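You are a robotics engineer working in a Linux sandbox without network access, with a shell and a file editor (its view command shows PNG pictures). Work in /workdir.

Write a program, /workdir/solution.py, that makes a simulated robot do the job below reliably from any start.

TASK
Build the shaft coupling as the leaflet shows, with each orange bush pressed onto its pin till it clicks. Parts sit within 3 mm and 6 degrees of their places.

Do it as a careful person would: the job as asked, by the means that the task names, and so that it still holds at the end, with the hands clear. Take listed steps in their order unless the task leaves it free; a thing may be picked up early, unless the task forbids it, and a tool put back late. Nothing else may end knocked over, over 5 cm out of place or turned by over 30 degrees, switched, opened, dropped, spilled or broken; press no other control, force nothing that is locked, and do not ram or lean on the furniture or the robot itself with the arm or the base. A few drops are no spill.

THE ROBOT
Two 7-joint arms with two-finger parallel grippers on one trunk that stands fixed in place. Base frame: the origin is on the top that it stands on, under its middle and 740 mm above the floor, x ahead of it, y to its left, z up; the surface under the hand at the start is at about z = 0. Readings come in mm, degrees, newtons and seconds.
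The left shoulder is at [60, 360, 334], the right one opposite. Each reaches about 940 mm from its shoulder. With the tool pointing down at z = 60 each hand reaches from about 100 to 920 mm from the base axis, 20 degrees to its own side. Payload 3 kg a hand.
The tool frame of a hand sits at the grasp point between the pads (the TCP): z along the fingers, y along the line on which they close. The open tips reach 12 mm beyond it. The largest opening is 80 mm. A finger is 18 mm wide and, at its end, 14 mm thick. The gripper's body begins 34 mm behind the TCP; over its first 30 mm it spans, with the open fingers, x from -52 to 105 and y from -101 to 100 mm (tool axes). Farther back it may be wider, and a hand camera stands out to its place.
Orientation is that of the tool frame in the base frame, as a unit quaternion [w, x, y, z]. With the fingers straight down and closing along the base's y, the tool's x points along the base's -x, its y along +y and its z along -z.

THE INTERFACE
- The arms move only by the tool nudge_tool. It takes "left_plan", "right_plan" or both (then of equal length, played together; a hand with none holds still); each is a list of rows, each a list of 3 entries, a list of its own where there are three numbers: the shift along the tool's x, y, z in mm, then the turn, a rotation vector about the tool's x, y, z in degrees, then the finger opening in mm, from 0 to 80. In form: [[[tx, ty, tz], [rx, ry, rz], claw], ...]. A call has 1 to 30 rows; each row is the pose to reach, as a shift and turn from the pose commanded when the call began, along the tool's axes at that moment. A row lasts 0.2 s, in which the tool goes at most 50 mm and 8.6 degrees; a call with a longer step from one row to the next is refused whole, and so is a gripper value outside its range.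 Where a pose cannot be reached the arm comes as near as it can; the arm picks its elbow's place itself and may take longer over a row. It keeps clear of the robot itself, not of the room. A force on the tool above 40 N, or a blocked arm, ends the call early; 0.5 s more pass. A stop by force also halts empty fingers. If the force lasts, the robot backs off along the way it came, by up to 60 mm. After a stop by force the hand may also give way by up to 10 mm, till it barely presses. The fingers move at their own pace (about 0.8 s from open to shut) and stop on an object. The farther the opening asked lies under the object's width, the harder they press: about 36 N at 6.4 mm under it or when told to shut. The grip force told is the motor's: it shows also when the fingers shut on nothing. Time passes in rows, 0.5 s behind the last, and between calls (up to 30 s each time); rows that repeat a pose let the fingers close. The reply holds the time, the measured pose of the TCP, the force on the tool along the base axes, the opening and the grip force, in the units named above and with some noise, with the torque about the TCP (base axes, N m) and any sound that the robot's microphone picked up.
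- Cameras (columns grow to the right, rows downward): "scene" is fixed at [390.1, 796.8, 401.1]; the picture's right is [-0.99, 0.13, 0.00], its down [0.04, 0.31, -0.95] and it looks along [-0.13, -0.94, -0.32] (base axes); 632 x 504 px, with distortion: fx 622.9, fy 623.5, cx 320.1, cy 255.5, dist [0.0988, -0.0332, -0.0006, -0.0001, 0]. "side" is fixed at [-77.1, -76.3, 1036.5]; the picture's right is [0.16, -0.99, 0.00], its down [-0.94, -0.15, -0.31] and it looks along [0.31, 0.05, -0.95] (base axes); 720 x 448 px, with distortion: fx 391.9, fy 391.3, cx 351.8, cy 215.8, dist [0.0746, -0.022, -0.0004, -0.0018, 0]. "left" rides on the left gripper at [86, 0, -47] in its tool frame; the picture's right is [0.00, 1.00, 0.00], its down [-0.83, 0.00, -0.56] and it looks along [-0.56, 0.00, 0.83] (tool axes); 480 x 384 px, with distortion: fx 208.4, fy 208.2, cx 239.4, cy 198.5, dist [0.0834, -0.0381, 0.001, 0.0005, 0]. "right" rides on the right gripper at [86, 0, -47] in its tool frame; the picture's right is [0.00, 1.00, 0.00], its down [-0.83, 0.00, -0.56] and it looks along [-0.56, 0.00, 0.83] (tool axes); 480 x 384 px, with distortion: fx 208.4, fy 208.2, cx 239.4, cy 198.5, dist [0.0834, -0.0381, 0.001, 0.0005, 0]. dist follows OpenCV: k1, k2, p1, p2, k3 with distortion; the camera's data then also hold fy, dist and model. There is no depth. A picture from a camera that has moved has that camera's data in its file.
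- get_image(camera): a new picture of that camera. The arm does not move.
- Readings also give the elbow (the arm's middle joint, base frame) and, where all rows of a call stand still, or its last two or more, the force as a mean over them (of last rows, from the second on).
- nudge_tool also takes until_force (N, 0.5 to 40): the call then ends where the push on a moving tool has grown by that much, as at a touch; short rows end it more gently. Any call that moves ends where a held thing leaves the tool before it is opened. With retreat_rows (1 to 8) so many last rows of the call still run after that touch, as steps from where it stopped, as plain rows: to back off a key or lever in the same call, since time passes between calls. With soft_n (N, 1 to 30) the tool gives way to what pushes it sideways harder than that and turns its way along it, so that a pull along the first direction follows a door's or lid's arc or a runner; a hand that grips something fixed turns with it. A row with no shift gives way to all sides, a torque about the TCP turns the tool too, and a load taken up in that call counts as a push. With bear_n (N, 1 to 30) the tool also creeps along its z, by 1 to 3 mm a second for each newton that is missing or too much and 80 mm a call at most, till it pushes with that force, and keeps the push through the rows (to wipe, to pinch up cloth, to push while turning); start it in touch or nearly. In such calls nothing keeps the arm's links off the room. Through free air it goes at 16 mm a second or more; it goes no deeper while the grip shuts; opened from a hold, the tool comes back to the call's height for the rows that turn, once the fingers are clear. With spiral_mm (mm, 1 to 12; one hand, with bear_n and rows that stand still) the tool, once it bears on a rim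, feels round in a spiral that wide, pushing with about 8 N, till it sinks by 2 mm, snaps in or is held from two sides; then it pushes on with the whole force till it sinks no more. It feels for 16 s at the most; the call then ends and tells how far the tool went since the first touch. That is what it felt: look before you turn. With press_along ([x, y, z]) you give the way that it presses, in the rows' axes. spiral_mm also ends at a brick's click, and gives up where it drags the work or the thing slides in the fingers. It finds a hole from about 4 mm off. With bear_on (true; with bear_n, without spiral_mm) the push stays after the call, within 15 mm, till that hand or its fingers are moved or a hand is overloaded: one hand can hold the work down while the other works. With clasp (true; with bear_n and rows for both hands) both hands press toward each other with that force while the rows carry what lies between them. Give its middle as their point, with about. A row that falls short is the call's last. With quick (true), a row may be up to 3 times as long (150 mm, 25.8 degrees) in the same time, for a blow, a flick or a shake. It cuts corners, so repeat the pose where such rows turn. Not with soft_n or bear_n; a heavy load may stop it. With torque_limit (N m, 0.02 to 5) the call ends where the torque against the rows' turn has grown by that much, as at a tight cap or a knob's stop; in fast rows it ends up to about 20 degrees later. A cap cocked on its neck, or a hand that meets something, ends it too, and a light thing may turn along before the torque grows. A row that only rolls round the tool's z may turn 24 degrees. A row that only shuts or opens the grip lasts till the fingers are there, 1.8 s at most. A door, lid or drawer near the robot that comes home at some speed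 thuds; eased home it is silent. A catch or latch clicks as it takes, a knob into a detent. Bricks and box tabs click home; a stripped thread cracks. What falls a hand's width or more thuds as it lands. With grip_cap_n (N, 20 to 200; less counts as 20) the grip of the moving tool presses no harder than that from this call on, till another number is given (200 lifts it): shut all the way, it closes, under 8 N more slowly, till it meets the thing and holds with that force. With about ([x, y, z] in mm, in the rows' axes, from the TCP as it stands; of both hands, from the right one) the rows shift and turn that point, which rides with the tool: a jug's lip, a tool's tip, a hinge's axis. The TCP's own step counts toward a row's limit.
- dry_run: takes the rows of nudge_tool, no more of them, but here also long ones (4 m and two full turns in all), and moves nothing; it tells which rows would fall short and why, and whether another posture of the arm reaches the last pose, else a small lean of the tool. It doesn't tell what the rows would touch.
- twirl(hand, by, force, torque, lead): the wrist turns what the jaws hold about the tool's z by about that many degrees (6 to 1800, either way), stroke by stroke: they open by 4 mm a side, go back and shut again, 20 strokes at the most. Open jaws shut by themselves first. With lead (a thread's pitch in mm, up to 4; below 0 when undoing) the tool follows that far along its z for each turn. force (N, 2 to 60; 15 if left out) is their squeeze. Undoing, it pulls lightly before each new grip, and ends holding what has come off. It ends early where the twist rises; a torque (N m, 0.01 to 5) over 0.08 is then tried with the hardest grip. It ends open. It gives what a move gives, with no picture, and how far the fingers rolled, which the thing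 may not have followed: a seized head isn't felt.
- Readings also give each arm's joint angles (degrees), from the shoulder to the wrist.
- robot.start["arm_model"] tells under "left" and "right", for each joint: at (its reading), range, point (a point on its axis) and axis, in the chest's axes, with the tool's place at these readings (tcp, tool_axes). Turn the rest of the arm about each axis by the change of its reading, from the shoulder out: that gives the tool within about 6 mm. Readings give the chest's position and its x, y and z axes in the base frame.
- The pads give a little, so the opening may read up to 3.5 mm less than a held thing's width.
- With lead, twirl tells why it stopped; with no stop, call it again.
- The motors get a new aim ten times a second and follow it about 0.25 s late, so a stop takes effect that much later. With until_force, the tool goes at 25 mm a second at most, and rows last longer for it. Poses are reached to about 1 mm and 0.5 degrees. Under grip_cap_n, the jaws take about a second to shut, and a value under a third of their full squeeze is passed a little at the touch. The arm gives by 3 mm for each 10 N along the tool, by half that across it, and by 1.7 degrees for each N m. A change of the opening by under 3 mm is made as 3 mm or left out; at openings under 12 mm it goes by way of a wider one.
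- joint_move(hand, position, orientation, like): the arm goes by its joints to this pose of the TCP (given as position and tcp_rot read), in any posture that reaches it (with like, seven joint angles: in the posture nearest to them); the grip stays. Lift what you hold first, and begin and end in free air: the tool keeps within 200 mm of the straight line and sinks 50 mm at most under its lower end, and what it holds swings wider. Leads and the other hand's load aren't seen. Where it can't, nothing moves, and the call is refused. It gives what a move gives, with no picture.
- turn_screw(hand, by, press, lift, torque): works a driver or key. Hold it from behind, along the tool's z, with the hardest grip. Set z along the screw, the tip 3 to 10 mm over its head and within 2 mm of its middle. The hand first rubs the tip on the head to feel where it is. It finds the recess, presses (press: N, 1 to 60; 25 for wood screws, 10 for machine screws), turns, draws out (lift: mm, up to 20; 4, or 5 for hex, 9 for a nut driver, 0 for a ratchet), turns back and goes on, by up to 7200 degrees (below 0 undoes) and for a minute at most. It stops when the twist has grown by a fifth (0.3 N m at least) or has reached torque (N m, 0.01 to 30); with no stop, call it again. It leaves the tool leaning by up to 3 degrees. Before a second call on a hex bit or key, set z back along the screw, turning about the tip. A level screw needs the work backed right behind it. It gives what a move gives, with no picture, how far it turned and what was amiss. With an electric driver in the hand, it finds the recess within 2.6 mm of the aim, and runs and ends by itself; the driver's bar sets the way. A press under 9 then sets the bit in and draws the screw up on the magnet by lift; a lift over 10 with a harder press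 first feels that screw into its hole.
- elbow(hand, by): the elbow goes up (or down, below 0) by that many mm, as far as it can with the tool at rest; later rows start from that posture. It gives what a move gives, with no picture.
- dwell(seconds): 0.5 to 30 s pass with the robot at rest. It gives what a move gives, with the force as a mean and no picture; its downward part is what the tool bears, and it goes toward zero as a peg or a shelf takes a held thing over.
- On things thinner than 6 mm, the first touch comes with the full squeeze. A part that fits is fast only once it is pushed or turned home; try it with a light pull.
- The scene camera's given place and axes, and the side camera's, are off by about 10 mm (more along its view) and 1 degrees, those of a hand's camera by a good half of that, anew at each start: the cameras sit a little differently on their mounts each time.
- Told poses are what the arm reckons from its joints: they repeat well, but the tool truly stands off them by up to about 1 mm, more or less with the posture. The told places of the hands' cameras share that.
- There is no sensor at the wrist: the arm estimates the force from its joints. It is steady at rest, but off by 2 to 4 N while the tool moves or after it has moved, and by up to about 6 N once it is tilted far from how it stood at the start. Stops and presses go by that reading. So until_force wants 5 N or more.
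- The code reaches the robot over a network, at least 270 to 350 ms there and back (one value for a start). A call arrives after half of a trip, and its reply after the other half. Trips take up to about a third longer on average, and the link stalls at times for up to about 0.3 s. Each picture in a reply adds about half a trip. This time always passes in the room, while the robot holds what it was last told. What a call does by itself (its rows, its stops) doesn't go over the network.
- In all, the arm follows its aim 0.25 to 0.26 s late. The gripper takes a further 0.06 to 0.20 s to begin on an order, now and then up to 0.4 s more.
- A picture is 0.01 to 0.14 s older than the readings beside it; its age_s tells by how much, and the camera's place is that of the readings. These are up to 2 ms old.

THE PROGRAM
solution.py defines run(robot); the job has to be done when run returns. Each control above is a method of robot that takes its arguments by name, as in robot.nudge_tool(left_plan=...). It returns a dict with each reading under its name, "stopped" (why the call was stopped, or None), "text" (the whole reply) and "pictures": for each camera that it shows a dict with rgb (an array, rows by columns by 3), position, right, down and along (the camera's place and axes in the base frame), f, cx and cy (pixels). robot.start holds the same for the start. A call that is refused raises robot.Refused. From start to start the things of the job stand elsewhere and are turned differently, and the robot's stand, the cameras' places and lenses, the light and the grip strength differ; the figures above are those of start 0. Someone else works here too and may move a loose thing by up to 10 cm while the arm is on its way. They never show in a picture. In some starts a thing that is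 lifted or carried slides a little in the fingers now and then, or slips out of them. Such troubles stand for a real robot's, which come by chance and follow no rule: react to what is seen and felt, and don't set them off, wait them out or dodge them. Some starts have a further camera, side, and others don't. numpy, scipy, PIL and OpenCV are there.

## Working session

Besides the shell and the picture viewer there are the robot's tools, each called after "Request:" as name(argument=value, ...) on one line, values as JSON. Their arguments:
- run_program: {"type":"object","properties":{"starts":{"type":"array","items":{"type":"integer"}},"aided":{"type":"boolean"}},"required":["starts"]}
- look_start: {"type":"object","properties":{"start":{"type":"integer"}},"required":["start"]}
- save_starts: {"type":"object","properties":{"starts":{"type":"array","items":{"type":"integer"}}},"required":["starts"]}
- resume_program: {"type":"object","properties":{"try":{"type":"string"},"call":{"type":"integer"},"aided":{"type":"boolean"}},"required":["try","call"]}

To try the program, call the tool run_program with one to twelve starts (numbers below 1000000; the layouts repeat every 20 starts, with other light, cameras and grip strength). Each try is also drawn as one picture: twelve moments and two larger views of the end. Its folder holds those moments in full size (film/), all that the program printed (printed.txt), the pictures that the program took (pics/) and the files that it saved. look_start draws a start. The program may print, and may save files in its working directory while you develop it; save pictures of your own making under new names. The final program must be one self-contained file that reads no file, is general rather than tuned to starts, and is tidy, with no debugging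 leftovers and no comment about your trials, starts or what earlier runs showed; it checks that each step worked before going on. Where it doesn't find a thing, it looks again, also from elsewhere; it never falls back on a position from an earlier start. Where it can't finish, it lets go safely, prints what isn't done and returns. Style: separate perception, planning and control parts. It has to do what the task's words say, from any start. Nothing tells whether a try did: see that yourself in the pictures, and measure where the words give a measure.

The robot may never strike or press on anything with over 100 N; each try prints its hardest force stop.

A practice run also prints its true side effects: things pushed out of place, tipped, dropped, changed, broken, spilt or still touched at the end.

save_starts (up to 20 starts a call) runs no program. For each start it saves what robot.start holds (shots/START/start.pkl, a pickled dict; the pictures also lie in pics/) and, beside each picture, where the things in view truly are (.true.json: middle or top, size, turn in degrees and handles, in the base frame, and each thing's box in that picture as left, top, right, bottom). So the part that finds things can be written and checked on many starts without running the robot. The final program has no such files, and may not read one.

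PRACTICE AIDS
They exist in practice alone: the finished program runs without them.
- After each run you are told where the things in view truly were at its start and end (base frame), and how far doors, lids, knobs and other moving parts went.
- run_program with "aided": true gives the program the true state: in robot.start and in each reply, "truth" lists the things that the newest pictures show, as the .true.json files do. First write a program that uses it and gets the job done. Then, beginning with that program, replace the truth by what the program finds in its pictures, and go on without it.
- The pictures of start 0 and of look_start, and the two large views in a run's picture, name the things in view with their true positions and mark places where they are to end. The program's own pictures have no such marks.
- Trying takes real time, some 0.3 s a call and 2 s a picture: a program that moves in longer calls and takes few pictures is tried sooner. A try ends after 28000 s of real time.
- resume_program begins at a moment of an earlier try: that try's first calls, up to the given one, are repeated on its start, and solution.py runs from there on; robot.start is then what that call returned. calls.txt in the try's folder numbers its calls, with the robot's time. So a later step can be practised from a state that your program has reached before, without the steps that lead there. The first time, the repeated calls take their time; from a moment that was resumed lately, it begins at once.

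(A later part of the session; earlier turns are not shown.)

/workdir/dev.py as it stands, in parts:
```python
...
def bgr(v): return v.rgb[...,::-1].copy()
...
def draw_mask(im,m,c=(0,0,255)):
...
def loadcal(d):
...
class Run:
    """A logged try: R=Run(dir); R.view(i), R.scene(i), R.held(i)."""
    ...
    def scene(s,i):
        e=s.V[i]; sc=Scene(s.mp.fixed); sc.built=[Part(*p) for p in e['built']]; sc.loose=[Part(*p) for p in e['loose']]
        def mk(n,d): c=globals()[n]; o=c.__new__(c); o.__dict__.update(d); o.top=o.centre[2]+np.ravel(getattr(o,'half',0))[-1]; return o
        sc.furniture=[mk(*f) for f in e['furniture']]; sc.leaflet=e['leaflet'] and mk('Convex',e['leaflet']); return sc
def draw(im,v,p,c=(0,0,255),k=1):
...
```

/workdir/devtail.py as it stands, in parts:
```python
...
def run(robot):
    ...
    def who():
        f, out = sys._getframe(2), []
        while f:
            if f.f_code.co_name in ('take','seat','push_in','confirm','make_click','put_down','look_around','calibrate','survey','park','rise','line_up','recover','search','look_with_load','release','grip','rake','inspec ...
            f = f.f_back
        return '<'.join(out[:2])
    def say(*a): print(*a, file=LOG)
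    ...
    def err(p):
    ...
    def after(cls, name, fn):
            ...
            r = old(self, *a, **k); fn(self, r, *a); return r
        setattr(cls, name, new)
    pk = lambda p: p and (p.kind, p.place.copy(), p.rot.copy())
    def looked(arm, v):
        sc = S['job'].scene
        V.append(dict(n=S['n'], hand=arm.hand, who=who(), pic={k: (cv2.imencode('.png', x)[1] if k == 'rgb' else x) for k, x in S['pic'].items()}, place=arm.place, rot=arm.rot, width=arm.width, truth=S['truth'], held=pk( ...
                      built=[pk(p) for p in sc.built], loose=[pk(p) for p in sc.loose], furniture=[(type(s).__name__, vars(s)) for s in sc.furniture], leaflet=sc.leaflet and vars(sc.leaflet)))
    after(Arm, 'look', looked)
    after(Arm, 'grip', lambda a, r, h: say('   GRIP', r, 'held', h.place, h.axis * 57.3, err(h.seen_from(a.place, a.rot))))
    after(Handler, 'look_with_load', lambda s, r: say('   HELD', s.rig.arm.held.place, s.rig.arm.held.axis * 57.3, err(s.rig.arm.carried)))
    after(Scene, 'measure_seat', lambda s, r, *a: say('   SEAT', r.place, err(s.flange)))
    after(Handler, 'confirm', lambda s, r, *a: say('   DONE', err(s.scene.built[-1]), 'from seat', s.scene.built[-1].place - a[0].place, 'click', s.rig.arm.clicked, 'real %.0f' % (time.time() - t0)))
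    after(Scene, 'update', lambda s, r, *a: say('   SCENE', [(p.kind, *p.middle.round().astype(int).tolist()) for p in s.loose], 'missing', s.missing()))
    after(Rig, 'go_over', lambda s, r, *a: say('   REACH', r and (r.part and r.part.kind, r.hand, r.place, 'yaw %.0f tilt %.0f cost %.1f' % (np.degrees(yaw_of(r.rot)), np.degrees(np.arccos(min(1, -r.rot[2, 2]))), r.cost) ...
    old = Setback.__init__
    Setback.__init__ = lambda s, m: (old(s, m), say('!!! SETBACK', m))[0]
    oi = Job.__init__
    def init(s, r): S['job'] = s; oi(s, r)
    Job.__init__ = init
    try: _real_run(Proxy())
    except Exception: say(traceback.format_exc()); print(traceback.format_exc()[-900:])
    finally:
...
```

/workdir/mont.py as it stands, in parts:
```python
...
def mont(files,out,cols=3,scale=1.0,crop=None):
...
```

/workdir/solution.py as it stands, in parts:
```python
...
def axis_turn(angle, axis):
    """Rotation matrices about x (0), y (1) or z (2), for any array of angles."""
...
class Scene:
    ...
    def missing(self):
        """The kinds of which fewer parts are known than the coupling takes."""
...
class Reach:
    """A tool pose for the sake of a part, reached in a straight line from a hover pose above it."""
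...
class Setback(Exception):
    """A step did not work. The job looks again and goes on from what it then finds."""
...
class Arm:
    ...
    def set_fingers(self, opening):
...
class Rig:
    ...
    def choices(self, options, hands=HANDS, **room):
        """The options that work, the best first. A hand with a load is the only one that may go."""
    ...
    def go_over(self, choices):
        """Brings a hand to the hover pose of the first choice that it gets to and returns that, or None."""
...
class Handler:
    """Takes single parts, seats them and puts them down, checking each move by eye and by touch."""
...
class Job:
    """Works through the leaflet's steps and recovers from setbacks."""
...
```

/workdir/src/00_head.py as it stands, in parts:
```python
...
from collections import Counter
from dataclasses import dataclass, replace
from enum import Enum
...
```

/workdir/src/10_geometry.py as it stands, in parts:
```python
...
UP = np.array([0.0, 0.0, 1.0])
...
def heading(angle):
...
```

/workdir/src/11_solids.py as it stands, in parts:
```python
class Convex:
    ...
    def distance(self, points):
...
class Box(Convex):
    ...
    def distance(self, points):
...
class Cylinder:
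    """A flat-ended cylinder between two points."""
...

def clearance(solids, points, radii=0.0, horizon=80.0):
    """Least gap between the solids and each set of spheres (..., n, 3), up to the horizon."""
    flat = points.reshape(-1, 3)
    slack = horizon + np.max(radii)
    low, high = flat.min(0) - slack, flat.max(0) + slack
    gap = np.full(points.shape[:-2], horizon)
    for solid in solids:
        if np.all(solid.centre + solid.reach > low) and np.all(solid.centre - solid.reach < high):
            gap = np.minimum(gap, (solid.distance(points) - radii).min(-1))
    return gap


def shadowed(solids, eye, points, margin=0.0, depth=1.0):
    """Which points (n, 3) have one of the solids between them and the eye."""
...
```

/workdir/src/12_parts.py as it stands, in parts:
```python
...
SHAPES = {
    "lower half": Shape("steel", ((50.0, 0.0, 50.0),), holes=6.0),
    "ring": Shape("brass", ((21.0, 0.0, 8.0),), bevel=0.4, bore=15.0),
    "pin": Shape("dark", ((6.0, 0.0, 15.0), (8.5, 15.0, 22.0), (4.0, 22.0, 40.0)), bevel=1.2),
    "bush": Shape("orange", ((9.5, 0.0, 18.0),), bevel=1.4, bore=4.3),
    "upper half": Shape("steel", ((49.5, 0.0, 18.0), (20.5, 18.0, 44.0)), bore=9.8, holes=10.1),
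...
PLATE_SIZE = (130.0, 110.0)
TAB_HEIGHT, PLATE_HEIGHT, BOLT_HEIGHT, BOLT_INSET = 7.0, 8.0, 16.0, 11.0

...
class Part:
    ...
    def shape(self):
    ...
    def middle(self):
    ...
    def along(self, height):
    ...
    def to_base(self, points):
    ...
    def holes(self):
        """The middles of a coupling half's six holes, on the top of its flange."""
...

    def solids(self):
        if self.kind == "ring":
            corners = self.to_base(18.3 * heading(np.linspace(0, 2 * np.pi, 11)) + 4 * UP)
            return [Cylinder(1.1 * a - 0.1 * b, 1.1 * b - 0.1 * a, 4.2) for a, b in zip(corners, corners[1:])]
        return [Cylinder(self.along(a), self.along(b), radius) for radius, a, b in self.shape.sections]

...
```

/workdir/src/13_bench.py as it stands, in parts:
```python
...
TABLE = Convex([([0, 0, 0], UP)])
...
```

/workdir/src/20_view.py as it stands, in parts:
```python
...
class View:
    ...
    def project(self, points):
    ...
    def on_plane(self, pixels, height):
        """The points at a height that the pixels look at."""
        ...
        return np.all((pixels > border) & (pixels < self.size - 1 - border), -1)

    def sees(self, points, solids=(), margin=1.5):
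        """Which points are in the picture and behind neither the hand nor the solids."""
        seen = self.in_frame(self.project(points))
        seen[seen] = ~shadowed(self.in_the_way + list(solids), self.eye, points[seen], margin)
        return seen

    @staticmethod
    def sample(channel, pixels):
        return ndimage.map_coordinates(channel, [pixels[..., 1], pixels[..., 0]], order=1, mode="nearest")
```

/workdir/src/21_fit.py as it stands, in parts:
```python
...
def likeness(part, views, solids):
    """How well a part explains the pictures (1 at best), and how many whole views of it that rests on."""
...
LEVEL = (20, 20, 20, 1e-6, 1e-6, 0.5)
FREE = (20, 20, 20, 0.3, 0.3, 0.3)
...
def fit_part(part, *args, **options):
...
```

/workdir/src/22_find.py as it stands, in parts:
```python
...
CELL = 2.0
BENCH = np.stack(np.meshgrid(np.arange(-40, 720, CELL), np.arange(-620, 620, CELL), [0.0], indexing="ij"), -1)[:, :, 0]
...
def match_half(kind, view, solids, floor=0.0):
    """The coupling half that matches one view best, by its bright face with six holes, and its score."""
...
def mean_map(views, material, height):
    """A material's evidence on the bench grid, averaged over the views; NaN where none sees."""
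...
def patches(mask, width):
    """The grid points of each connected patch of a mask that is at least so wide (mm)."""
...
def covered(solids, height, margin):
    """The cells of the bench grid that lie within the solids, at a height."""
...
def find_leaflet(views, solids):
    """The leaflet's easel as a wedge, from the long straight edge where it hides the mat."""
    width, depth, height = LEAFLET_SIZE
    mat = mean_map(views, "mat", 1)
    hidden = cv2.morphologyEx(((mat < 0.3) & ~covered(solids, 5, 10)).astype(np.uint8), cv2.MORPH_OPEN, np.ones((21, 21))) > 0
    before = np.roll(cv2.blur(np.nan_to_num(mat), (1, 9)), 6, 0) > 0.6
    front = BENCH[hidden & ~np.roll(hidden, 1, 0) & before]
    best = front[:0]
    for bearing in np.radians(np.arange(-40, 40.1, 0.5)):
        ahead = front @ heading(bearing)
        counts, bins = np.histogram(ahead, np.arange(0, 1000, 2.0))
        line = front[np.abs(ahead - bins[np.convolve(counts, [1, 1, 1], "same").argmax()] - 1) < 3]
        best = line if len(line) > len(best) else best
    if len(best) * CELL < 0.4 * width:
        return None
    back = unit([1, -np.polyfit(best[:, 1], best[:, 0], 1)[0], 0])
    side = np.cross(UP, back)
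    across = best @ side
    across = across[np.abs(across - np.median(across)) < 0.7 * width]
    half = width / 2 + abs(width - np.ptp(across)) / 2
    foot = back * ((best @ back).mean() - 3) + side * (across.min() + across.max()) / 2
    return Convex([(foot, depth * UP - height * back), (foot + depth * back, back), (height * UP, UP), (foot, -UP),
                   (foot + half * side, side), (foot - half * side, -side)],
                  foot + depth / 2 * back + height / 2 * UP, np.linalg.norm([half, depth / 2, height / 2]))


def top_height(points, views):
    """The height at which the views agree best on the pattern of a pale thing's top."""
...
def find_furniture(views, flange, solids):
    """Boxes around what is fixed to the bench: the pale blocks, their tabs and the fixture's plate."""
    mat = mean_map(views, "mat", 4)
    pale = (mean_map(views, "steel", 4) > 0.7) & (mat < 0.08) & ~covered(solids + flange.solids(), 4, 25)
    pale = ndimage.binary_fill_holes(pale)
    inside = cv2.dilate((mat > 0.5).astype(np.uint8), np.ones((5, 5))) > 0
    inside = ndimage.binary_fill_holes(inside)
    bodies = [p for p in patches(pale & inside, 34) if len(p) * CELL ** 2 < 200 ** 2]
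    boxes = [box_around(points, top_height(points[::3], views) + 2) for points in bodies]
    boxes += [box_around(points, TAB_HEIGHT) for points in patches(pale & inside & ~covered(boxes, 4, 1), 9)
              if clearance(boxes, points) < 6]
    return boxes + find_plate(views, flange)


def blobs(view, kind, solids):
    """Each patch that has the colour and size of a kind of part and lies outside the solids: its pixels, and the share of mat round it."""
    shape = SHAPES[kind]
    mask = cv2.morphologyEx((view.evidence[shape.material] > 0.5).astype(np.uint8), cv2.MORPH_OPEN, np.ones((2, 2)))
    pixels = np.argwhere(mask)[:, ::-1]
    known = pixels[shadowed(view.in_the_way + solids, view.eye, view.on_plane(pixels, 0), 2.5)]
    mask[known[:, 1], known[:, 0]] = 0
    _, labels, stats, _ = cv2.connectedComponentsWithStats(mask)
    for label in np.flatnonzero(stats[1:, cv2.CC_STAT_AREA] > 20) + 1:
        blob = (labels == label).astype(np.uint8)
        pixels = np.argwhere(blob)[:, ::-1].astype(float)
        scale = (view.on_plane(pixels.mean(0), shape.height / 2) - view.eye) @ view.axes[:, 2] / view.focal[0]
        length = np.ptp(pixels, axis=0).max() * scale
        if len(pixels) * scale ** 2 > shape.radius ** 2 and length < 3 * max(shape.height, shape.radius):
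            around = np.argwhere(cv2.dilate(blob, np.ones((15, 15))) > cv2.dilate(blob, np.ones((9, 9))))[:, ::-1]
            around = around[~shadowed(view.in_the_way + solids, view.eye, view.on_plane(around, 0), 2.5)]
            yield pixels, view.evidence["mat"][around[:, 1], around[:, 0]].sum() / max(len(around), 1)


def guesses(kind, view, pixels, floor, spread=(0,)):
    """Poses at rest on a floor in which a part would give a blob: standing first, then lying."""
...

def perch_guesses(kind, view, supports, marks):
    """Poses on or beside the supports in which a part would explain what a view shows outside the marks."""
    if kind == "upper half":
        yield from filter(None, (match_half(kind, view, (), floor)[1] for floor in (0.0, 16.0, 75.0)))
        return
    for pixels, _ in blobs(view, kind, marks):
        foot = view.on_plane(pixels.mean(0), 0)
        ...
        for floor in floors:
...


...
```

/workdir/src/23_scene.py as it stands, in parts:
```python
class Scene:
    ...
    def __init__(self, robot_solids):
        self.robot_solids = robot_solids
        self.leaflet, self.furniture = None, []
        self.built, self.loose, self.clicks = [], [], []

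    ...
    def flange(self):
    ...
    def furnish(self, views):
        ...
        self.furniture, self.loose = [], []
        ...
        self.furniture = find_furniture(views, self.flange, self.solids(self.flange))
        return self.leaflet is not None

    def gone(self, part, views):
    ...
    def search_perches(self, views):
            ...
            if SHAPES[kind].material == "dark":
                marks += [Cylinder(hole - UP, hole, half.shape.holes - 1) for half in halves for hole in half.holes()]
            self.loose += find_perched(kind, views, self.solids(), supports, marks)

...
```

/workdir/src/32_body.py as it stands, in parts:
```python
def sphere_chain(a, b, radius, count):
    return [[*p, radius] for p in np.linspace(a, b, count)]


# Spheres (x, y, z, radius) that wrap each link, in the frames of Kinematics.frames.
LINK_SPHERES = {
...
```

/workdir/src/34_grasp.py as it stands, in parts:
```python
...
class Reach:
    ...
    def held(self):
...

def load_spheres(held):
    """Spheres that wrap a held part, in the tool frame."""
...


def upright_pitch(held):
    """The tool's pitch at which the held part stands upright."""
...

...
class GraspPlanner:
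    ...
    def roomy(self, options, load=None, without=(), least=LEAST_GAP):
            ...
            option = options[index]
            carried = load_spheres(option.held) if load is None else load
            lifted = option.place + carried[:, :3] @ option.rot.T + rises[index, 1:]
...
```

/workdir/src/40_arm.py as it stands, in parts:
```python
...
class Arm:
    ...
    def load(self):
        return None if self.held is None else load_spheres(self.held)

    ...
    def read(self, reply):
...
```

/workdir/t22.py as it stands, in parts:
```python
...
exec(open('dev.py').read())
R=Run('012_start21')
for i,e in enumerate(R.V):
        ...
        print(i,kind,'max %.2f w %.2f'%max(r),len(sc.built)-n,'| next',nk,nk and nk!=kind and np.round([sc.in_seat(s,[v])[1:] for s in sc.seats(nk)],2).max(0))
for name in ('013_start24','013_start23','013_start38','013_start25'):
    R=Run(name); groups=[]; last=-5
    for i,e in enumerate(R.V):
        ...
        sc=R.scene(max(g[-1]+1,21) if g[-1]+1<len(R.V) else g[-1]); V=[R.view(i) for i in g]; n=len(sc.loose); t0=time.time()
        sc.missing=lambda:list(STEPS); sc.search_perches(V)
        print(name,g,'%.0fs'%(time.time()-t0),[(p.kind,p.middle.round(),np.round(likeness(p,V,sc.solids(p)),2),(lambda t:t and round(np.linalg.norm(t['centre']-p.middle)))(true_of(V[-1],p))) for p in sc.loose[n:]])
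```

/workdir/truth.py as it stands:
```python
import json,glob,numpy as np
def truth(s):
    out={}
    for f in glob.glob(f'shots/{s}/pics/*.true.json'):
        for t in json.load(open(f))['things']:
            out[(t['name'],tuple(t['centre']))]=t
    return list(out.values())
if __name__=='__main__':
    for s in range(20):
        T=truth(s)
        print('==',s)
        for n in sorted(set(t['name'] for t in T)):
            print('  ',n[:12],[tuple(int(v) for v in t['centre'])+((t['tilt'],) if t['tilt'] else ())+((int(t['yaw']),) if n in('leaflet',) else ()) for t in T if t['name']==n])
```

```bash
cd /workdir && python - <<'EOF'
def sub(path, old, new, count=1):
    s = open(path).read(); assert old in s, (path, old); open(path, 'w').write(s.replace(old, new, count))
sub('src/20_view.py', '''    @staticmethod
    def sample(''', '''    def blind_to(self, material, solids):
        """The same view, without a material's evidence where the hand or the solids account for it."""
        evidence, view = self.evidence[material].copy(), copy(self)
        pixels = np.argwhere(evidence > 0)[:, ::-1]
        known = pixels[shadowed(self.in_the_way + solids, self.eye, self.on_plane(pixels, 0), 2.5)]
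        evidence[known[:, 1], known[:, 0]] = 0
        view.evidence = {**self.evidence, material: evidence}
        return view

    @staticmethod
    def sample(''')
sub('src/00_head.py', 'from dataclasses', 'from copy import copy\nfrom dataclasses')
P = 'src/22_find.py'
sub(P, '''    mask = cv2.morphologyEx((view.evidence[shape.material] > 0.5).astype(np.uint8), cv2.MORPH_OPEN, np.ones((2, 2)))
    pixels = np.argwhere(mask)[:, ::-1]
    known = pixels[shadowed(view.in_the_way + solids, view.eye, view.on_plane(pixels, 0), 2.5)]
    mask[known[:, 1], known[:, 0]] = 0
''', '''    mask = view.blind_to(shape.material, solids).evidence[shape.material] > 0.5
    mask = cv2.morphologyEx(mask.astype(np.uint8), cv2.MORPH_OPEN, np.ones((2, 2)))
''')
sub(P, '''def blobs(view''', '''def find_pits(views, boxes):
    """Discs over the holes in the tops of the pale blocks."""
    pits = []
    for box in boxes:
        top = box.top - BLOCK_SLACK
        for points in patches((mean_map(views, "steel", top) < 0.6) & (box.distance(BENCH + box.centre[2] * UP) < -5), 5):
            centre = points.mean(0) + top * UP
            pits.append(Cylinder(centre - UP, centre + UP, CELL * np.sqrt(len(points) / np.pi)))
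    return pits


def blobs(view''')
sub(P, "top_height(points[::3], views) + 2)", "top_height(points[::3], views) + BLOCK_SLACK)")
sub('src/12_parts.py', "TAB_HEIGHT, PLATE_HEIGHT, BOLT_HEIGHT, BOLT_INSET = 7.0, 8.0, 16.0, 11.0", "TAB_HEIGHT, PLATE_HEIGHT, BOLT_HEIGHT, BOLT_INSET, BLOCK_SLACK = 7.0, 8.0, 16.0, 11.0, 2.0")
sub('src/12_parts.py', '''    def solids(self):''', '''    def pits(self):
        """Discs over a coupling half's holes and bore, which look as dark as a pin."""
        bore = self.along(self.shape.height)
        return [Cylinder(hole - UP, hole, self.shape.holes) for hole in self.holes()] + [Cylinder(bore - UP, bore + 8 * (self.kind == "lower half") * UP, 10)]

    def spheres(self):
        """Spheres (x, y, z, radius) that wrap the part."""
        spheres = []
        for radius, low, high in self.shape.sections:
            if radius < 16:
                spheres += sphere_chain(self.along(low + radius / 2), self.along(high), radius + 1, int((high - low) / radius) + 2)
            else:
                size = max((high - low) / 2, 7)
                ring = (radius - size + 2) * heading(np.arange(12) * np.pi / 6) + (low + high) / 2 * UP
                spheres += [[*point, size + 1] for point in self.to_base(ring)]
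        return np.array(spheres)

    def solids(self):''')
sub('src/32_body.py', '''
def sphere_chain(a, b, radius, count):
    return [[*p, radius] for p in np.linspace(a, b, count)]

''', '')
sub('src/11_solids.py', '''def clearance(''', '''def sphere_chain(a, b, radius, count):
    return [[*p, radius] for p in np.linspace(a, b, count)]


def clearance(''')
s = open('src/34_grasp.py').read()
s = s[:s.index('def load_spheres')] + s[s.index('def upright_pitch'):]
s = s.replace('load_spheres(option.held)', 'option.held.spheres()')
open('src/34_grasp.py', 'w').write(s)
sub('src/40_arm.py', 'load_spheres(self.held)', 'self.held.spheres()')
s = open(P).read()
s = s[:s.index('def perch_guesses')] + '''def perch_guesses(kind, view, supports):
    """Poses on or beside the supports in which a part would explain what a view shows."""
    if kind == "upper half":
        yield from filter(None, (match_half(kind, view, (), floor)[1] for floor in (0.0, 16.0, 75.0)))
        return
    for pixels, _ in blobs(view, kind, []):
        foot = view.on_plane(pixels.mean(0), 0)
        floors = {0.0} | {support.top for support in supports if shadowed([support], view.eye, foot[None], 4)[0]}
        for floor in floors:
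            yield from (part for part in guesses(kind, view, pixels, floor, spread=(0, -30, 30))
                        if clearance(supports, part.middle[None]) < part.shape.height)


def rests_on(part, solids):
    """Whether a part touches the solids or the mat without being sunk in them."""
    spheres = part.spheres()
    return -9 < clearance(solids + [TABLE], spheres[:, :3], spheres[:, 3]) < 3


def find_perched(kind, views, solids, supports, marks):
    """A list with the part, if any, that rests on or against the supports; the marks are what else may look like it."""
    views = [view.blind_to(SHAPES[kind].material, marks) for view in views]
    best = (0.55, None)
    for view in views:
        scored = [(likeness(part, views, solids), part) for part in perch_guesses(kind, view, supports)]
        for _, part in sorted(scored, key=lambda entry: -entry[0][0] * entry[0][1])[:4]:
            part = fit_part(fit_part(part, views, solids, LEVEL, (6, 4)), views, solids, FREE)
            score, weight = likeness(part, views, solids)
            if rests_on(part, solids):
                best = max(best, (score * min(1.0, weight / 1.4), part), key=lambda entry: entry[0])
    return [best[1]] if best[1] else []
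'''
open(P, 'w').write(s)
P = 'src/23_scene.py'
sub(P, '''                marks += [Cylinder(hole - UP, hole, half.shape.holes - 1) for half in halves for hole in half.holes()]
''', '''                marks += self.pits + [pit for half in halves for pit in half.pits()]
''')
sub(P, "self.leaflet, self.furniture = None, []", "self.leaflet, self.furniture, self.pits = None, [], []")
sub(P, '''        return self.leaflet is not None
''', '''        self.pits = find_pits(views, [solid for solid in self.furniture if isinstance(solid, Box) and solid.top > PLATE_HEIGHT])
        return self.leaflet is not None
''')
EOF
sed -i 's/load_spheres(\([a-z]*\))/\1.spheres()/g' t21.py
python - <<'EOF'
s=open('/workdir/t22.py').read()
s=s[:s.index("R=Run('012_start21')")]+s[s.index("for name in"):]
s=s.replace("R=Run(name); groups=[]; last=-5","R=Run(name); groups=[]; last=-5; sc=R.scene(21); pits=find_pits([R.view(i) for i in range(12)],[b for b in sc.furniture if isinstance(b,Box) and b.top>11]); print([(*p.centre.round(),round(p.radius,1)) for p in pits].__repr__().replace('np.float64',''))")
s=s.replace("sc.missing=lambda","sc.pits=pits; sc.missing=lambda").replace("        print(name,g,","        if sc.loose[n:]: print(name,g,")
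open('/workdir/t22.py','w').write(s)
EOF
export OMP_NUM_THREADS=1 OPENBLAS_NUM_THREADS=1; python t22.py 2>&1 | cut -c1-330
```

```text
[((221.0), (195.0), (16.0), (4.4)), ((221.0), (239.0), (16.0), (4.4)), ((221.0), (283.0), (16.0), (4.4)), ((267.0), (196.0), (16.0), (4.8)), ((267.0), (239.0), (16.0), (4.4)), ((267.0), (284.0), (16.0), (3.9)), ((370.0), (289.0), (28.0), (8.7))]
013_start24 [44, 45, 46] 5s [('pin', array([248.,  23.,  56.]), array([0.99, 1.77]), 1)]
013_start24 [52, 53, 54] 4s [('pin', array([249.,  23.,  57.]), array([1.  , 1.03]), 2)]
013_start24 [55, 56, 57] 6s [('pin', array([248.,  23.,  56.]), array([1.  , 1.83]), 2)]
013_start24 [63, 64, 65] 5s [('pin', array([281.,   9.,  56.]), array([0.62, 1.43]), 35)]
013_start24 [66, 67, 68] 5s [('pin', array([248.,  23.,  56.]), array([0.99, 1.82]), 2)]
013_start24 [74, 75, 76] 5s [('pin', array([249.,  24.,  57.]), array([1. , 1.5]), 2)]
013_start24 [77, 78, 79] 6s [('pin', array([248.,  23.,  57.]), array([0.98, 1.83]), 2)]
013_start24 [85, 86, 87] 6s [('pin', array([249.,  24.,  57.]), array([1.  , 1.49]), 2)]
013_start24 [88, 89, 90] 6s [('pin', array([248.,  22.,  57.]), array([0.97, 1.78]), 3)]
013_start24 [0, 1, 2] 3s [('pin', array([ 399., -286.,   74.]), array([0.56, 2.  ]), 286)]
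013_start24 [3, 4, 5] 6s [('pin', array([280.,   6.,  55.]), array([0.67, 1.38]), 111)]
013_start24 [6, 7, 8] 6s [('pin', array([366., 289.,  32.]), array([0.59, 1.37]), 70)]
[((172.0), (195.0), (16.0), (3.9)), ((172.0), (239.0), (16.0), (3.9)), ((172.0), (284.0), (16.0), (3.4)), ((218.0), (195.0), (16.0), (3.9)), ((218.0), (239.0), (16.0), (3.9)), ((218.0), (283.0), (16.0), (3.9)), ((320.0), (289.0), (28.0), (8.9))]
013_start23 [46, 47, 48] 6s [('bar', array([ 506., -157.,   18.]), array([0.69, 1.62]), 462)]
013_start23 [85, 86, 87] 5s [('pin', array([ 325., -285.,   23.]), array([0.91, 1.57]), 278), ('bar', array([ 523., -143.,   10.]), array([0.68, 1.32]), 449)]
013_start23 [94, 95, 96] 5s [('pin', array([ 349., -311.,   65.]), array([0.66, 1.84]), 310)]
013_start23 [97, 98, 99] 4s [('bar', array([ 550., -128.,    5.]), array([0.57, 1.36]), 436)]
013_start23 [100, 101, 102] 4s [('bar', array([ 531., -142.,    6.]), array([0.83, 1.  ]), 448)]
013_start23 [103, 104, 105] 4s [('bar', array([ 532., -142.,    7.]), array([0.89, 1.  ]), 449)]
013_start23 [106, 107, 108] 4s [('bar', array([ 532., -141.,    9.]), array([0.88, 1.  ]), 448)]
013_start23 [109, 110, 111] 4s [('pin', array([ 349., -310.,   65.]), array([0.69, 1.6 ]), 309), ('bar', array([ 523., -115.,    3.]), array([1.  , 0.81]), 422)]
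013_start23 [112, 113, 114] 4s [('pin', array([ 354., -307.,   52.]), array([0.55, 1.66]), 308), ('bar', array([ 519., -146.,   15.]), array([0.7 , 1.29]), 452)]
013_start23 [115, 116, 117] 4s [('pin', array([ 350., -311.,   64.]), array([0.63, 1.88]), 310), ('bar', array([ 537., -139.,    4.]), array([0.91, 0.87]), 446)]
013_start23 [3, 4, 5] 6s [('pin', array([230.,   4.,  70.]), array([0.63, 1.67]), 140), ('bar', array([497., -20.,   0.]), array([0.88, 1.  ]), 328)]
013_start23 [6, 7, 8] 5s [('pin', array([320., 287.,  33.]), array([0.56, 1.85]), 104)]
013_start23 [9, 10, 11] 5s [('pin', array([231.,  10.,  55.]), array([0.78, 1.1 ]), 140)]
[((272.0), (195.0), (14.0), (3.9)), ((272.0), (240.0), (14.0), (3.4)), ((272.0), (284.0), (14.0), (3.4)), ((318.0), (195.0), (14.0), (3.9)), ((318.0), (240.0), (14.0), (3.4)), ((318.0), (284.0), (14.0), (3.4)), ((420.0), (289.0), (28.0), (8.2))]
013_start38 [41, 42, 43] 5s [('pin', array([329.,  12.,  56.]), array([0.75, 1.46]), 36)]
013_start38 [60, 61] 2s [('pin', array([334.,  14.,  74.]), array([0.79, 1.  ]), 35)]
013_start38 [66, 67] 3s [('pin', array([333.,  12.,  69.]), array([0.69, 1.66]), 34)]
013_start38 [3, 4, 5] 6s [('pin', array([332.,   8.,  55.]), array([0.58, 1.41]), 105)]
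[((272.0), (195.0), (14.0), (3.9)), ((272.0), (239.0), (14.0), (3.9)), ((272.0), (283.0), (14.0), (3.9)), ((318.0), (195.0), (14.0), (3.9)), ((318.0), (239.0), (14.0), (3.9)), ((318.0), (283.0), (14.0), (3.9)), ((420.0), (289.0), (28.0), (8.5))]
013_start25 [38, 39, 40] 6s [('pin', array([298.,  23.,  56.]), array([0.96, 1.8 ]), 2)]
013_start25 [48, 49, 50] 3s [('pin', array([420., 291.,  34.]), array([0.59, 2.19]), 86)]
013_start25 [64, 65, 66] 3s [('pin', array([420., 289.,  33.]), array([0.61, 1.92]), 87)]
013_start25 [73, 74, 75] 5s [('pin', array([298.,  24.,  56.]), array([1.  , 1.69]), 1)]
013_start25 [76, 77, 78] 4s [('pin', array([297.,  22.,  69.]), array([0.65, 2.59]), 14)]
013_start25 [3, 4, 5] 5s [('pin', array([332.,   6.,  55.]), array([0.58, 1.34]), 133)]Traceback (most recent call last):
  File "<stdin>", line 56, in <module>
  File "<stdin>", line 2, in sub
AssertionError: ('src/32_body.py', '\ndef sphere_chain(a, b, radius, count):\n    return [[*p, radius] for p in np.linspace(a, b, count)]\n\n')
```

```bash
cd /workdir && cat > ed.py <<'EOF'
def sub(path, old, new, count=1):
    path = path if '/' in path or path.endswith('.py') else __import__('glob').glob('src/%s*.py' % path)[0]
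    s = open(path).read(); assert old in s, (path, old); open(path, 'w').write(s.replace(old, new, count))
def between(path, a, b, new):
    path = path if '/' in path or path.endswith('.py') else __import__('glob').glob('src/%s*.py' % path)[0]
    s = open(path).read(); i = s.index(a); j = len(s) if b is None else s.index(b, i); open(path, 'w').write(s[:i] + new + s[j:])
EOF
python - <<'EOF'
from ed import *
between('32', 'def sphere_chain', '# Spheres (x', '')
sub('11', '''def clearance(''', '''def sphere_chain(a, b, radius, count):
    return [[*p, radius] for p in np.linspace(a, b, count)]


def clearance(''')
between('34', 'def load_spheres', 'def upright_pitch', '')
sub('34', 'load_spheres(option.held)', 'option.held.spheres()')
sub('40', 'load_spheres(self.held)', 'self.held.spheres()')
between('22', 'def perch_guesses', None, '''def perch_guesses(kind, view, supports):
    """Poses on or beside the supports in which a part would explain what a view shows."""
    if kind == "upper half":
        yield from filter(None, (match_half(kind, view, (), floor)[1] for floor in (0.0, 16.0, 75.0)))
        return
    for pixels, _ in blobs(view, kind, []):
        foot = view.on_plane(pixels.mean(0), 0)
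        floors = {0.0} | {support.top for support in supports if shadowed([support], view.eye, foot[None], 4)[0]}
        for floor in floors:
            yield from (part for part in guesses(kind, view, pixels, floor, spread=(0, -30, 30))
                        if clearance(supports, part.middle[None]) < part.shape.height)


def rests_on(part, solids):
    """Whether a part touches the solids or the mat without being sunk in them."""
    spheres = part.spheres()
    return -9 < clearance(solids + [TABLE], spheres[:, :3], spheres[:, 3]) < 3


def find_perched(kind, views, solids, supports, marks):
    """A list with the part, if any, that rests on or against the supports; the marks are what else may look like it."""
    views = [view.blind_to(SHAPES[kind].material, marks) for view in views]
    best = (0.55, None)
    for view in views:
        scored = [(likeness(part, views, solids), part) for part in perch_guesses(kind, view, supports)]
        for _, part in sorted(scored, key=lambda entry: -entry[0][0] * entry[0][1])[:4]:
            part = fit_part(fit_part(part, views, solids, LEVEL, (6, 4)), views, solids, FREE)
            score, weight = likeness(part, views, solids)
            if rests_on(part, solids):
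                best = max(best, (score * min(1.0, weight / 1.4), part), key=lambda entry: entry[0])
    return [best[1]] if best[1] else []
''')
sub('23', '''                marks += [Cylinder(hole - UP, hole, half.shape.holes - 1) for half in halves for hole in half.holes()]
''', '''                marks += self.pits + [pit for half in halves for pit in half.pits()]
''')
sub('23', "self.leaflet, self.furniture = None, []", "self.leaflet, self.furniture, self.pits = None, [], []")
sub('23', '''        return self.leaflet is not None
''', '''        self.pits = find_pits(views, [solid for solid in self.furniture if isinstance(solid, Box) and solid.top > PLATE_HEIGHT])
        return self.leaflet is not None
''')
sub('22', "CELL * np.sqrt(len(points) / np.pi)))", "CELL * np.sqrt(len(points) / np.pi) + 1.5))")
EOF
export OMP_NUM_THREADS=1 OPENBLAS_NUM_THREADS=1; python t22.py 2>&1 | grep -v '^\[' | cut -c1-330
```

```text
013_start23 [46, 47, 48] 6s [('bar', array([ 506., -157.,   18.]), array([0.69, 1.62]), 462)]
013_start23 [85, 86, 87] 4s [('bar', array([ 523., -143.,   10.]), array([0.68, 1.32]), 449)]
013_start23 [112, 113, 114] 4s [('bar', array([ 519., -146.,   15.]), array([0.7 , 1.29]), 452)]
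013_start23 [3, 4, 5] 5s [('bar', array([538.,  -1.,  10.]), array([0.83, 1.  ]), 310)]
```

```bash
cd /workdir && cat > t23.py <<'EOF'
exec(open('dev.py').read())
R=Run('013_start23'); ims=[]
for i in (46,47,85,4):
    sc=R.scene(max(i,22)); v=R.view(i); im=bgr(v); im[v.evidence['dark']>.5]=(255,0,255)
    draw_mask(im,mask(v,[sc.leaflet])); draw_mask(im,mask(v,sc.furniture),(0,255,255))
    for p in ([506,-157,18],[523,-143,10],[538,-1,10]): cv2.circle(im,tuple(v.project(np.array(p,float)).astype(int).tolist()),8,(0,255,0),1)
    ims.append(im)
mont(ims,'v/a.png',2,1.0)
EOF
python t23.py
```

```text
(no output)
```

View /workdir/v/a.png

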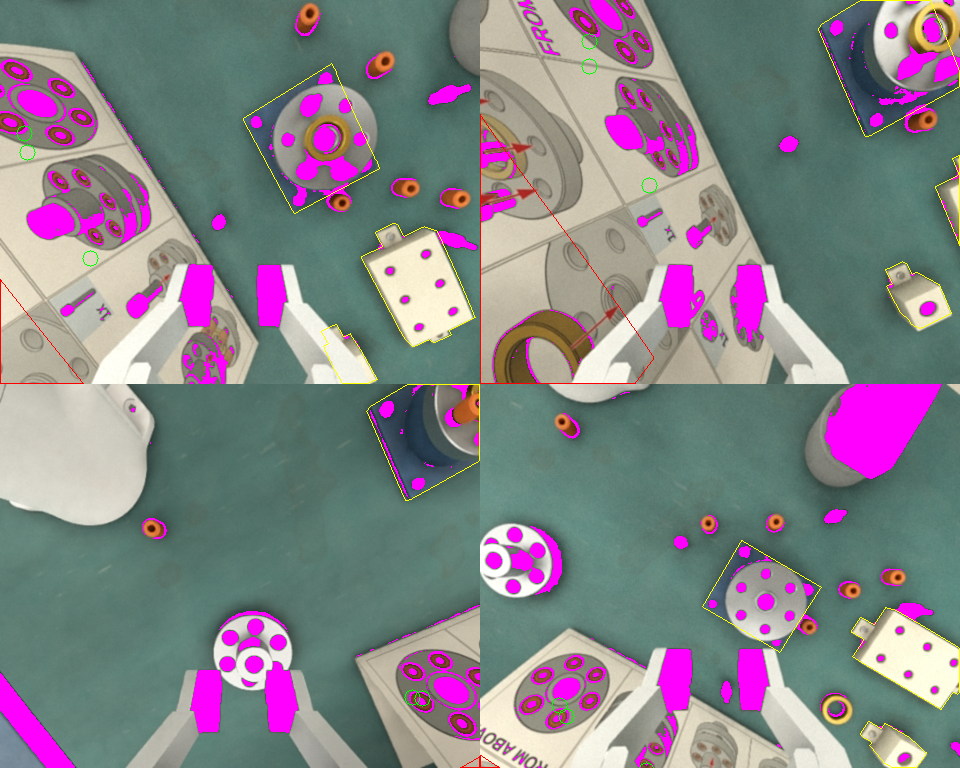

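```bash
cd /workdir && cat > t24.py <<'EOF'
exec(open('dev.py').read())
from truth import truth
def true_leaflet(s):
    lf=[t for t in truth(s%20) if t['name']=='leaflet'][0]; back=heading(np.radians(lf['yaw']+90)); return np.array([*lf['centre'][:2],0])-99*back,back
def cmp(L,s):
    foot,back=true_leaflet(s)
    if L is None: return 'NONE'
    b=L.normals[1]; f=L.centre*[1,1,0]-97.5*b
    return 'along %.0f side %.0f turn %.1f half %.0f'%((f-foot)@back,(f-foot)@np.cross(UP,back),np.degrees(np.arcsin(np.cross(back,b)[2])),(L.offsets[4]+L.offsets[5])/2)
if __name__=='__main__':
  for s in range(20): f,b=true_leaflet(s); print(s,f[:2].round(),round(np.degrees(np.arctan2(b[1],b[0]))),end=' | ')
  print()
  ims=[]
  for name in ('012_start21','013_start24','013_start23','013_start38','013_start25'):
    R=Run(name); sc=R.scene(22); V=[R.view(i) for i,e in enumerate(R.V[:20]) if e['who']=='survey']; s=int(name.split('start')[1])
    print(name,len(V),cmp(sc.leaflet,s),'|',cmp(find_leaflet(V,sc.robot_solids+sc.flange.solids()),s))
    if s in (23,21):
        m=mean_map(V,'mat',1); im=np.dstack([np.nan_to_num(m)*255]*3).astype(np.uint8); im[np.isnan(m)]=(120,0,0)
        draw_mask(im,sc.leaflet.distance(BENCH+UP)<0); ims.append(im[::-1,::-1].copy())
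  mont(ims,'v/a.png',2,1.0)
EOF
python t24.py
```

```text
0 [490. -26.] -5 | 1 [547.  94.] 1 | 2 [ 542. -184.] 1 | 3 [408.   4.] 0 | 4 [479.  30.] 0 | 5 [519. -31.] 5 | 6 [524.  98.] -1 | 7 [523. 121.] 1 | 8 [536.  54.] 0 | 9 [ 545. -108.] 3 | 10 [ 457. -228.] 0 | 11 [551.  93.] 1 | 12 [ 538. -116.] -2 | 13 [550. -31.] -2 | 14 [472.  47.] 3 | 15 [519. 130.] -5 | 16 [472.  57.] -7 | 17 [526. -59.] -3 | 18 [545.  38.] 3 | 19 [547. -87.] 1 | 
012_start21 12 along 2 side -0 turn 0.4 half 212 | along 2 side -0 turn 0.4 half 212
013_start24 12 along 1 side 0 turn -0.2 half 210 | along 1 side 0 turn -0.2 half 210
013_start23 12 along 259 side -80 turn -0.0 half 286 | along 259 side -80 turn -0.0 half 286
013_start38 12 along 1 side -1 turn 0.1 half 211 | along 1 side -1 turn 0.1 half 211
013_start25 12 along 1 side 0 turn 0.1 half 211 | along 1 side 0 turn 0.1 half 211
```

View /workdir/v/a.png

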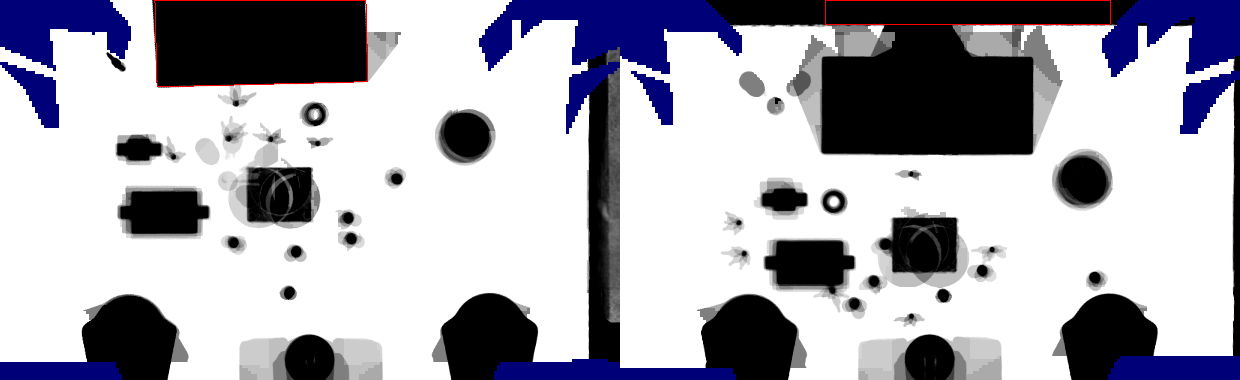

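```bash
cd /workdir && python - <<'EOF'
from ed import *
sub('22', '''    hidden = cv2.morphologyEx(((mat < 0.3) & ~covered(solids, 5, 10)).astype(np.uint8), cv2.MORPH_OPEN, np.ones((21, 21))) > 0
''', '''    hidden = ndimage.binary_opening((mat < 0.3) & ~covered(solids, 5, 10), np.ones((int(0.45 * depth / CELL), 15)))
''')
sub('22', '''    across = across[np.abs(across - np.median(across)) < 0.7 * width]
''', '''    across = across[np.abs(across - np.median(across)) < 0.7 * width]
    if np.ptp(across) > 1.15 * width:
        return None
''')
EOF
cat >> t24.py <<'EOF'
  for d in LOGS:
    V,M,T=loadcal(d); s=int(d.split('start')[1]); V=[v for v in V if v.place[2]>200][:12]
    print(d,len(V),cmp(find_leaflet(V,R.mp.fixed),s))
EOF
python t24.py | tail -n +2
```

```text
012_start21 12 along 2 side -0 turn 0.4 half 212 | along 2 side 1 turn 0.4 half 213
013_start24 12 along 1 side 0 turn -0.2 half 210 | along 1 side 0 turn -0.2 half 210
013_start23 12 along 259 side -80 turn -0.0 half 286 | along 1 side -0 turn 0.0 half 210
013_start38 12 along 1 side -1 turn 0.1 half 211 | along 1 side 1 turn 0.2 half 213
013_start25 12 along 1 side 0 turn 0.1 half 211 | along 1 side 2 turn 0.2 half 213
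runs/008_start18 8 along 1 side -2 turn 0.1 half 212
runs/009_start5 10 along 1 side 5 turn 0.2 half 214
runs/010_start2 10 along 2 side -21 turn 0.3 half 225
runs/010_start3 10 along 1 side 0 turn -0.2 half 212
runs/010_start9 10 along 2 side 49 turn -0.6 half 255
runs/010_start10 10 along 1 side -3 turn -0.3 half 215
runs/010_start12 10 along 2 side 43 turn -0.0 half 251
runs/010_start13 10 along 1 side 1 turn 0.1 half 214
```

```bash
cd /workdir && python - <<'EOF'
from ed import *
D='devtail.py'
sub(D, "'make_click'", "'press'")
sub(D, "lambda a, r, h: say('   GRIP', r, 'held'", "lambda a, r, h, reach: say('   GRIP', r, a.taken_by and a.taken_by.hold.name, 'held'")
between(D, "    after(Handler, 'confirm'", "    after(Scene, 'update'", '''    after(Handler, 'confirm', lambda s, r, *a: say('   DONE', err(s.scene.built[-1]), 'click', s.rig.arm.clicked, 'real %.0f' % (time.time() - t0)))
    def lf(s, r, *a):
        t = [t for v in V for t in v['truth'] or [] if t['name'] == 'leaflet']
        say('   LEAFLET', s.leaflet and s.leaflet.centre, t and t[0]['centre'], 'pits', len(s.pits), 'furniture', [(*b.centre[:2].round().tolist(), round(float(b.top))) for b in s.furniture if isinstance(b, Box)])
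    after(Scene, 'furnish', lf)
    def perch(*a):
        r = find_perched0(*a)
        for p in r: say('   PERCHED', err(p), np.array(likeness(p, a[1], a[2])) * 100)
        return r
    find_perched0 = globals()['find_perched']; globals()['find_perched'] = perch
    oa = Job.advance
    def advance(s):
        if time.time() - t0 > LIMIT: print('DEV: time limit'); return False
        return oa(s)
    Job.advance = advance
    if DROP:
        rng, seat0, dropped = np.random.default_rng(int(abs(robot.start['left_position'][1]) * 10)), Handler.seat, []
        def seat(s):
            arm, sc = s.rig.arm, s.scene; kind = arm.held.kind
            if dropped.count(kind) >= DROP.get(kind, 0) or rng.uniform() > 0.6: return seat0(s)
            dropped.append(kind)
            boxes = [b for b in sc.furniture if isinstance(b, Box) and b.top > 11]
            u = rng.uniform()
            at = sc.flange.place + rng.normal(0, 35, 3) if u < 0.5 else boxes[rng.integers(len(boxes))].centre + rng.normal(0, 20, 3) if u < 0.7 else arm.place + rng.uniform(0, 0.6) * (sc.flange.place - arm.place)
            at = np.array([*at[:2], arm.place[2] + 5])
            s.rig.go_over(s.rig.choices([Reach(None, at, axis_turn(a, 2) @ arm.rot, 0, abs(a), top=at[2]) for a in np.radians(np.arange(-180, 180, 30))]))
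            say('   FORCED DROP', kind, arm.place)
            arm.held = None; arm.set_fingers(arm.width + 15); arm.set_fingers(0.0)
            raise Setback('forced drop of a ' + kind)
        Handler.seat = seat
''')
sub(D, "say('   SCENE', [(p.kind, *p.middle.round().astype(int).tolist()) for p in s.loose], 'missing', s.missing()))", "say('   SCENE', ' '.join('%s%s(%d,%d,%d)' % (p.kind[:2], '' if p.upright else '_', *p.middle) for p in s.loose), 'built', len(s.built), 'missing', s.missing()))")
sub(D, "r.opening, r.slanted))", "round(r.opening), r.slanted, r.hold.name))")
sub(D, "leaflet=sc.leaflet and vars(sc.leaflet))", "pits=[vars(s) for s in sc.pits], leaflet=sc.leaflet and vars(sc.leaflet))")
sub('dev.py', "sc.leaflet=e['leaflet']", "sc.pits=[mk('Cylinder',d) for d in e.get('pits',[])]; sc.leaflet=e['leaflet']")
EOF
cat > mk.sh <<'EOF'
#!/bin/bash
# mk.sh [final|drop]
cd /workdir; python - <<'PY'
import glob
open('solution.py','w').write('\n\n\n'.join(open(f).read().strip('\n') for f in sorted(glob.glob('src/*.py')))+'\n')
PY
if [ "$1" != final ]; then cat devtail.py >> solution.py
  if [ "$1" = drop ]; then echo "LIMIT, DROP = 3000, {'pin': 3, 'bush': 3, 'ring': 1, 'bar': 1, 'upper half': 1}" >> solution.py; else echo "LIMIT, DROP = 2600, {}" >> solution.py; fi
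fi
python -c "import ast;ast.parse(open('solution.py').read())" && wc -l solution.py
EOF
./mk.sh && (python -m pyflakes solution.py 2>/dev/null | head); cp -r src bak/b017
```

```text
2280 solution.py
```

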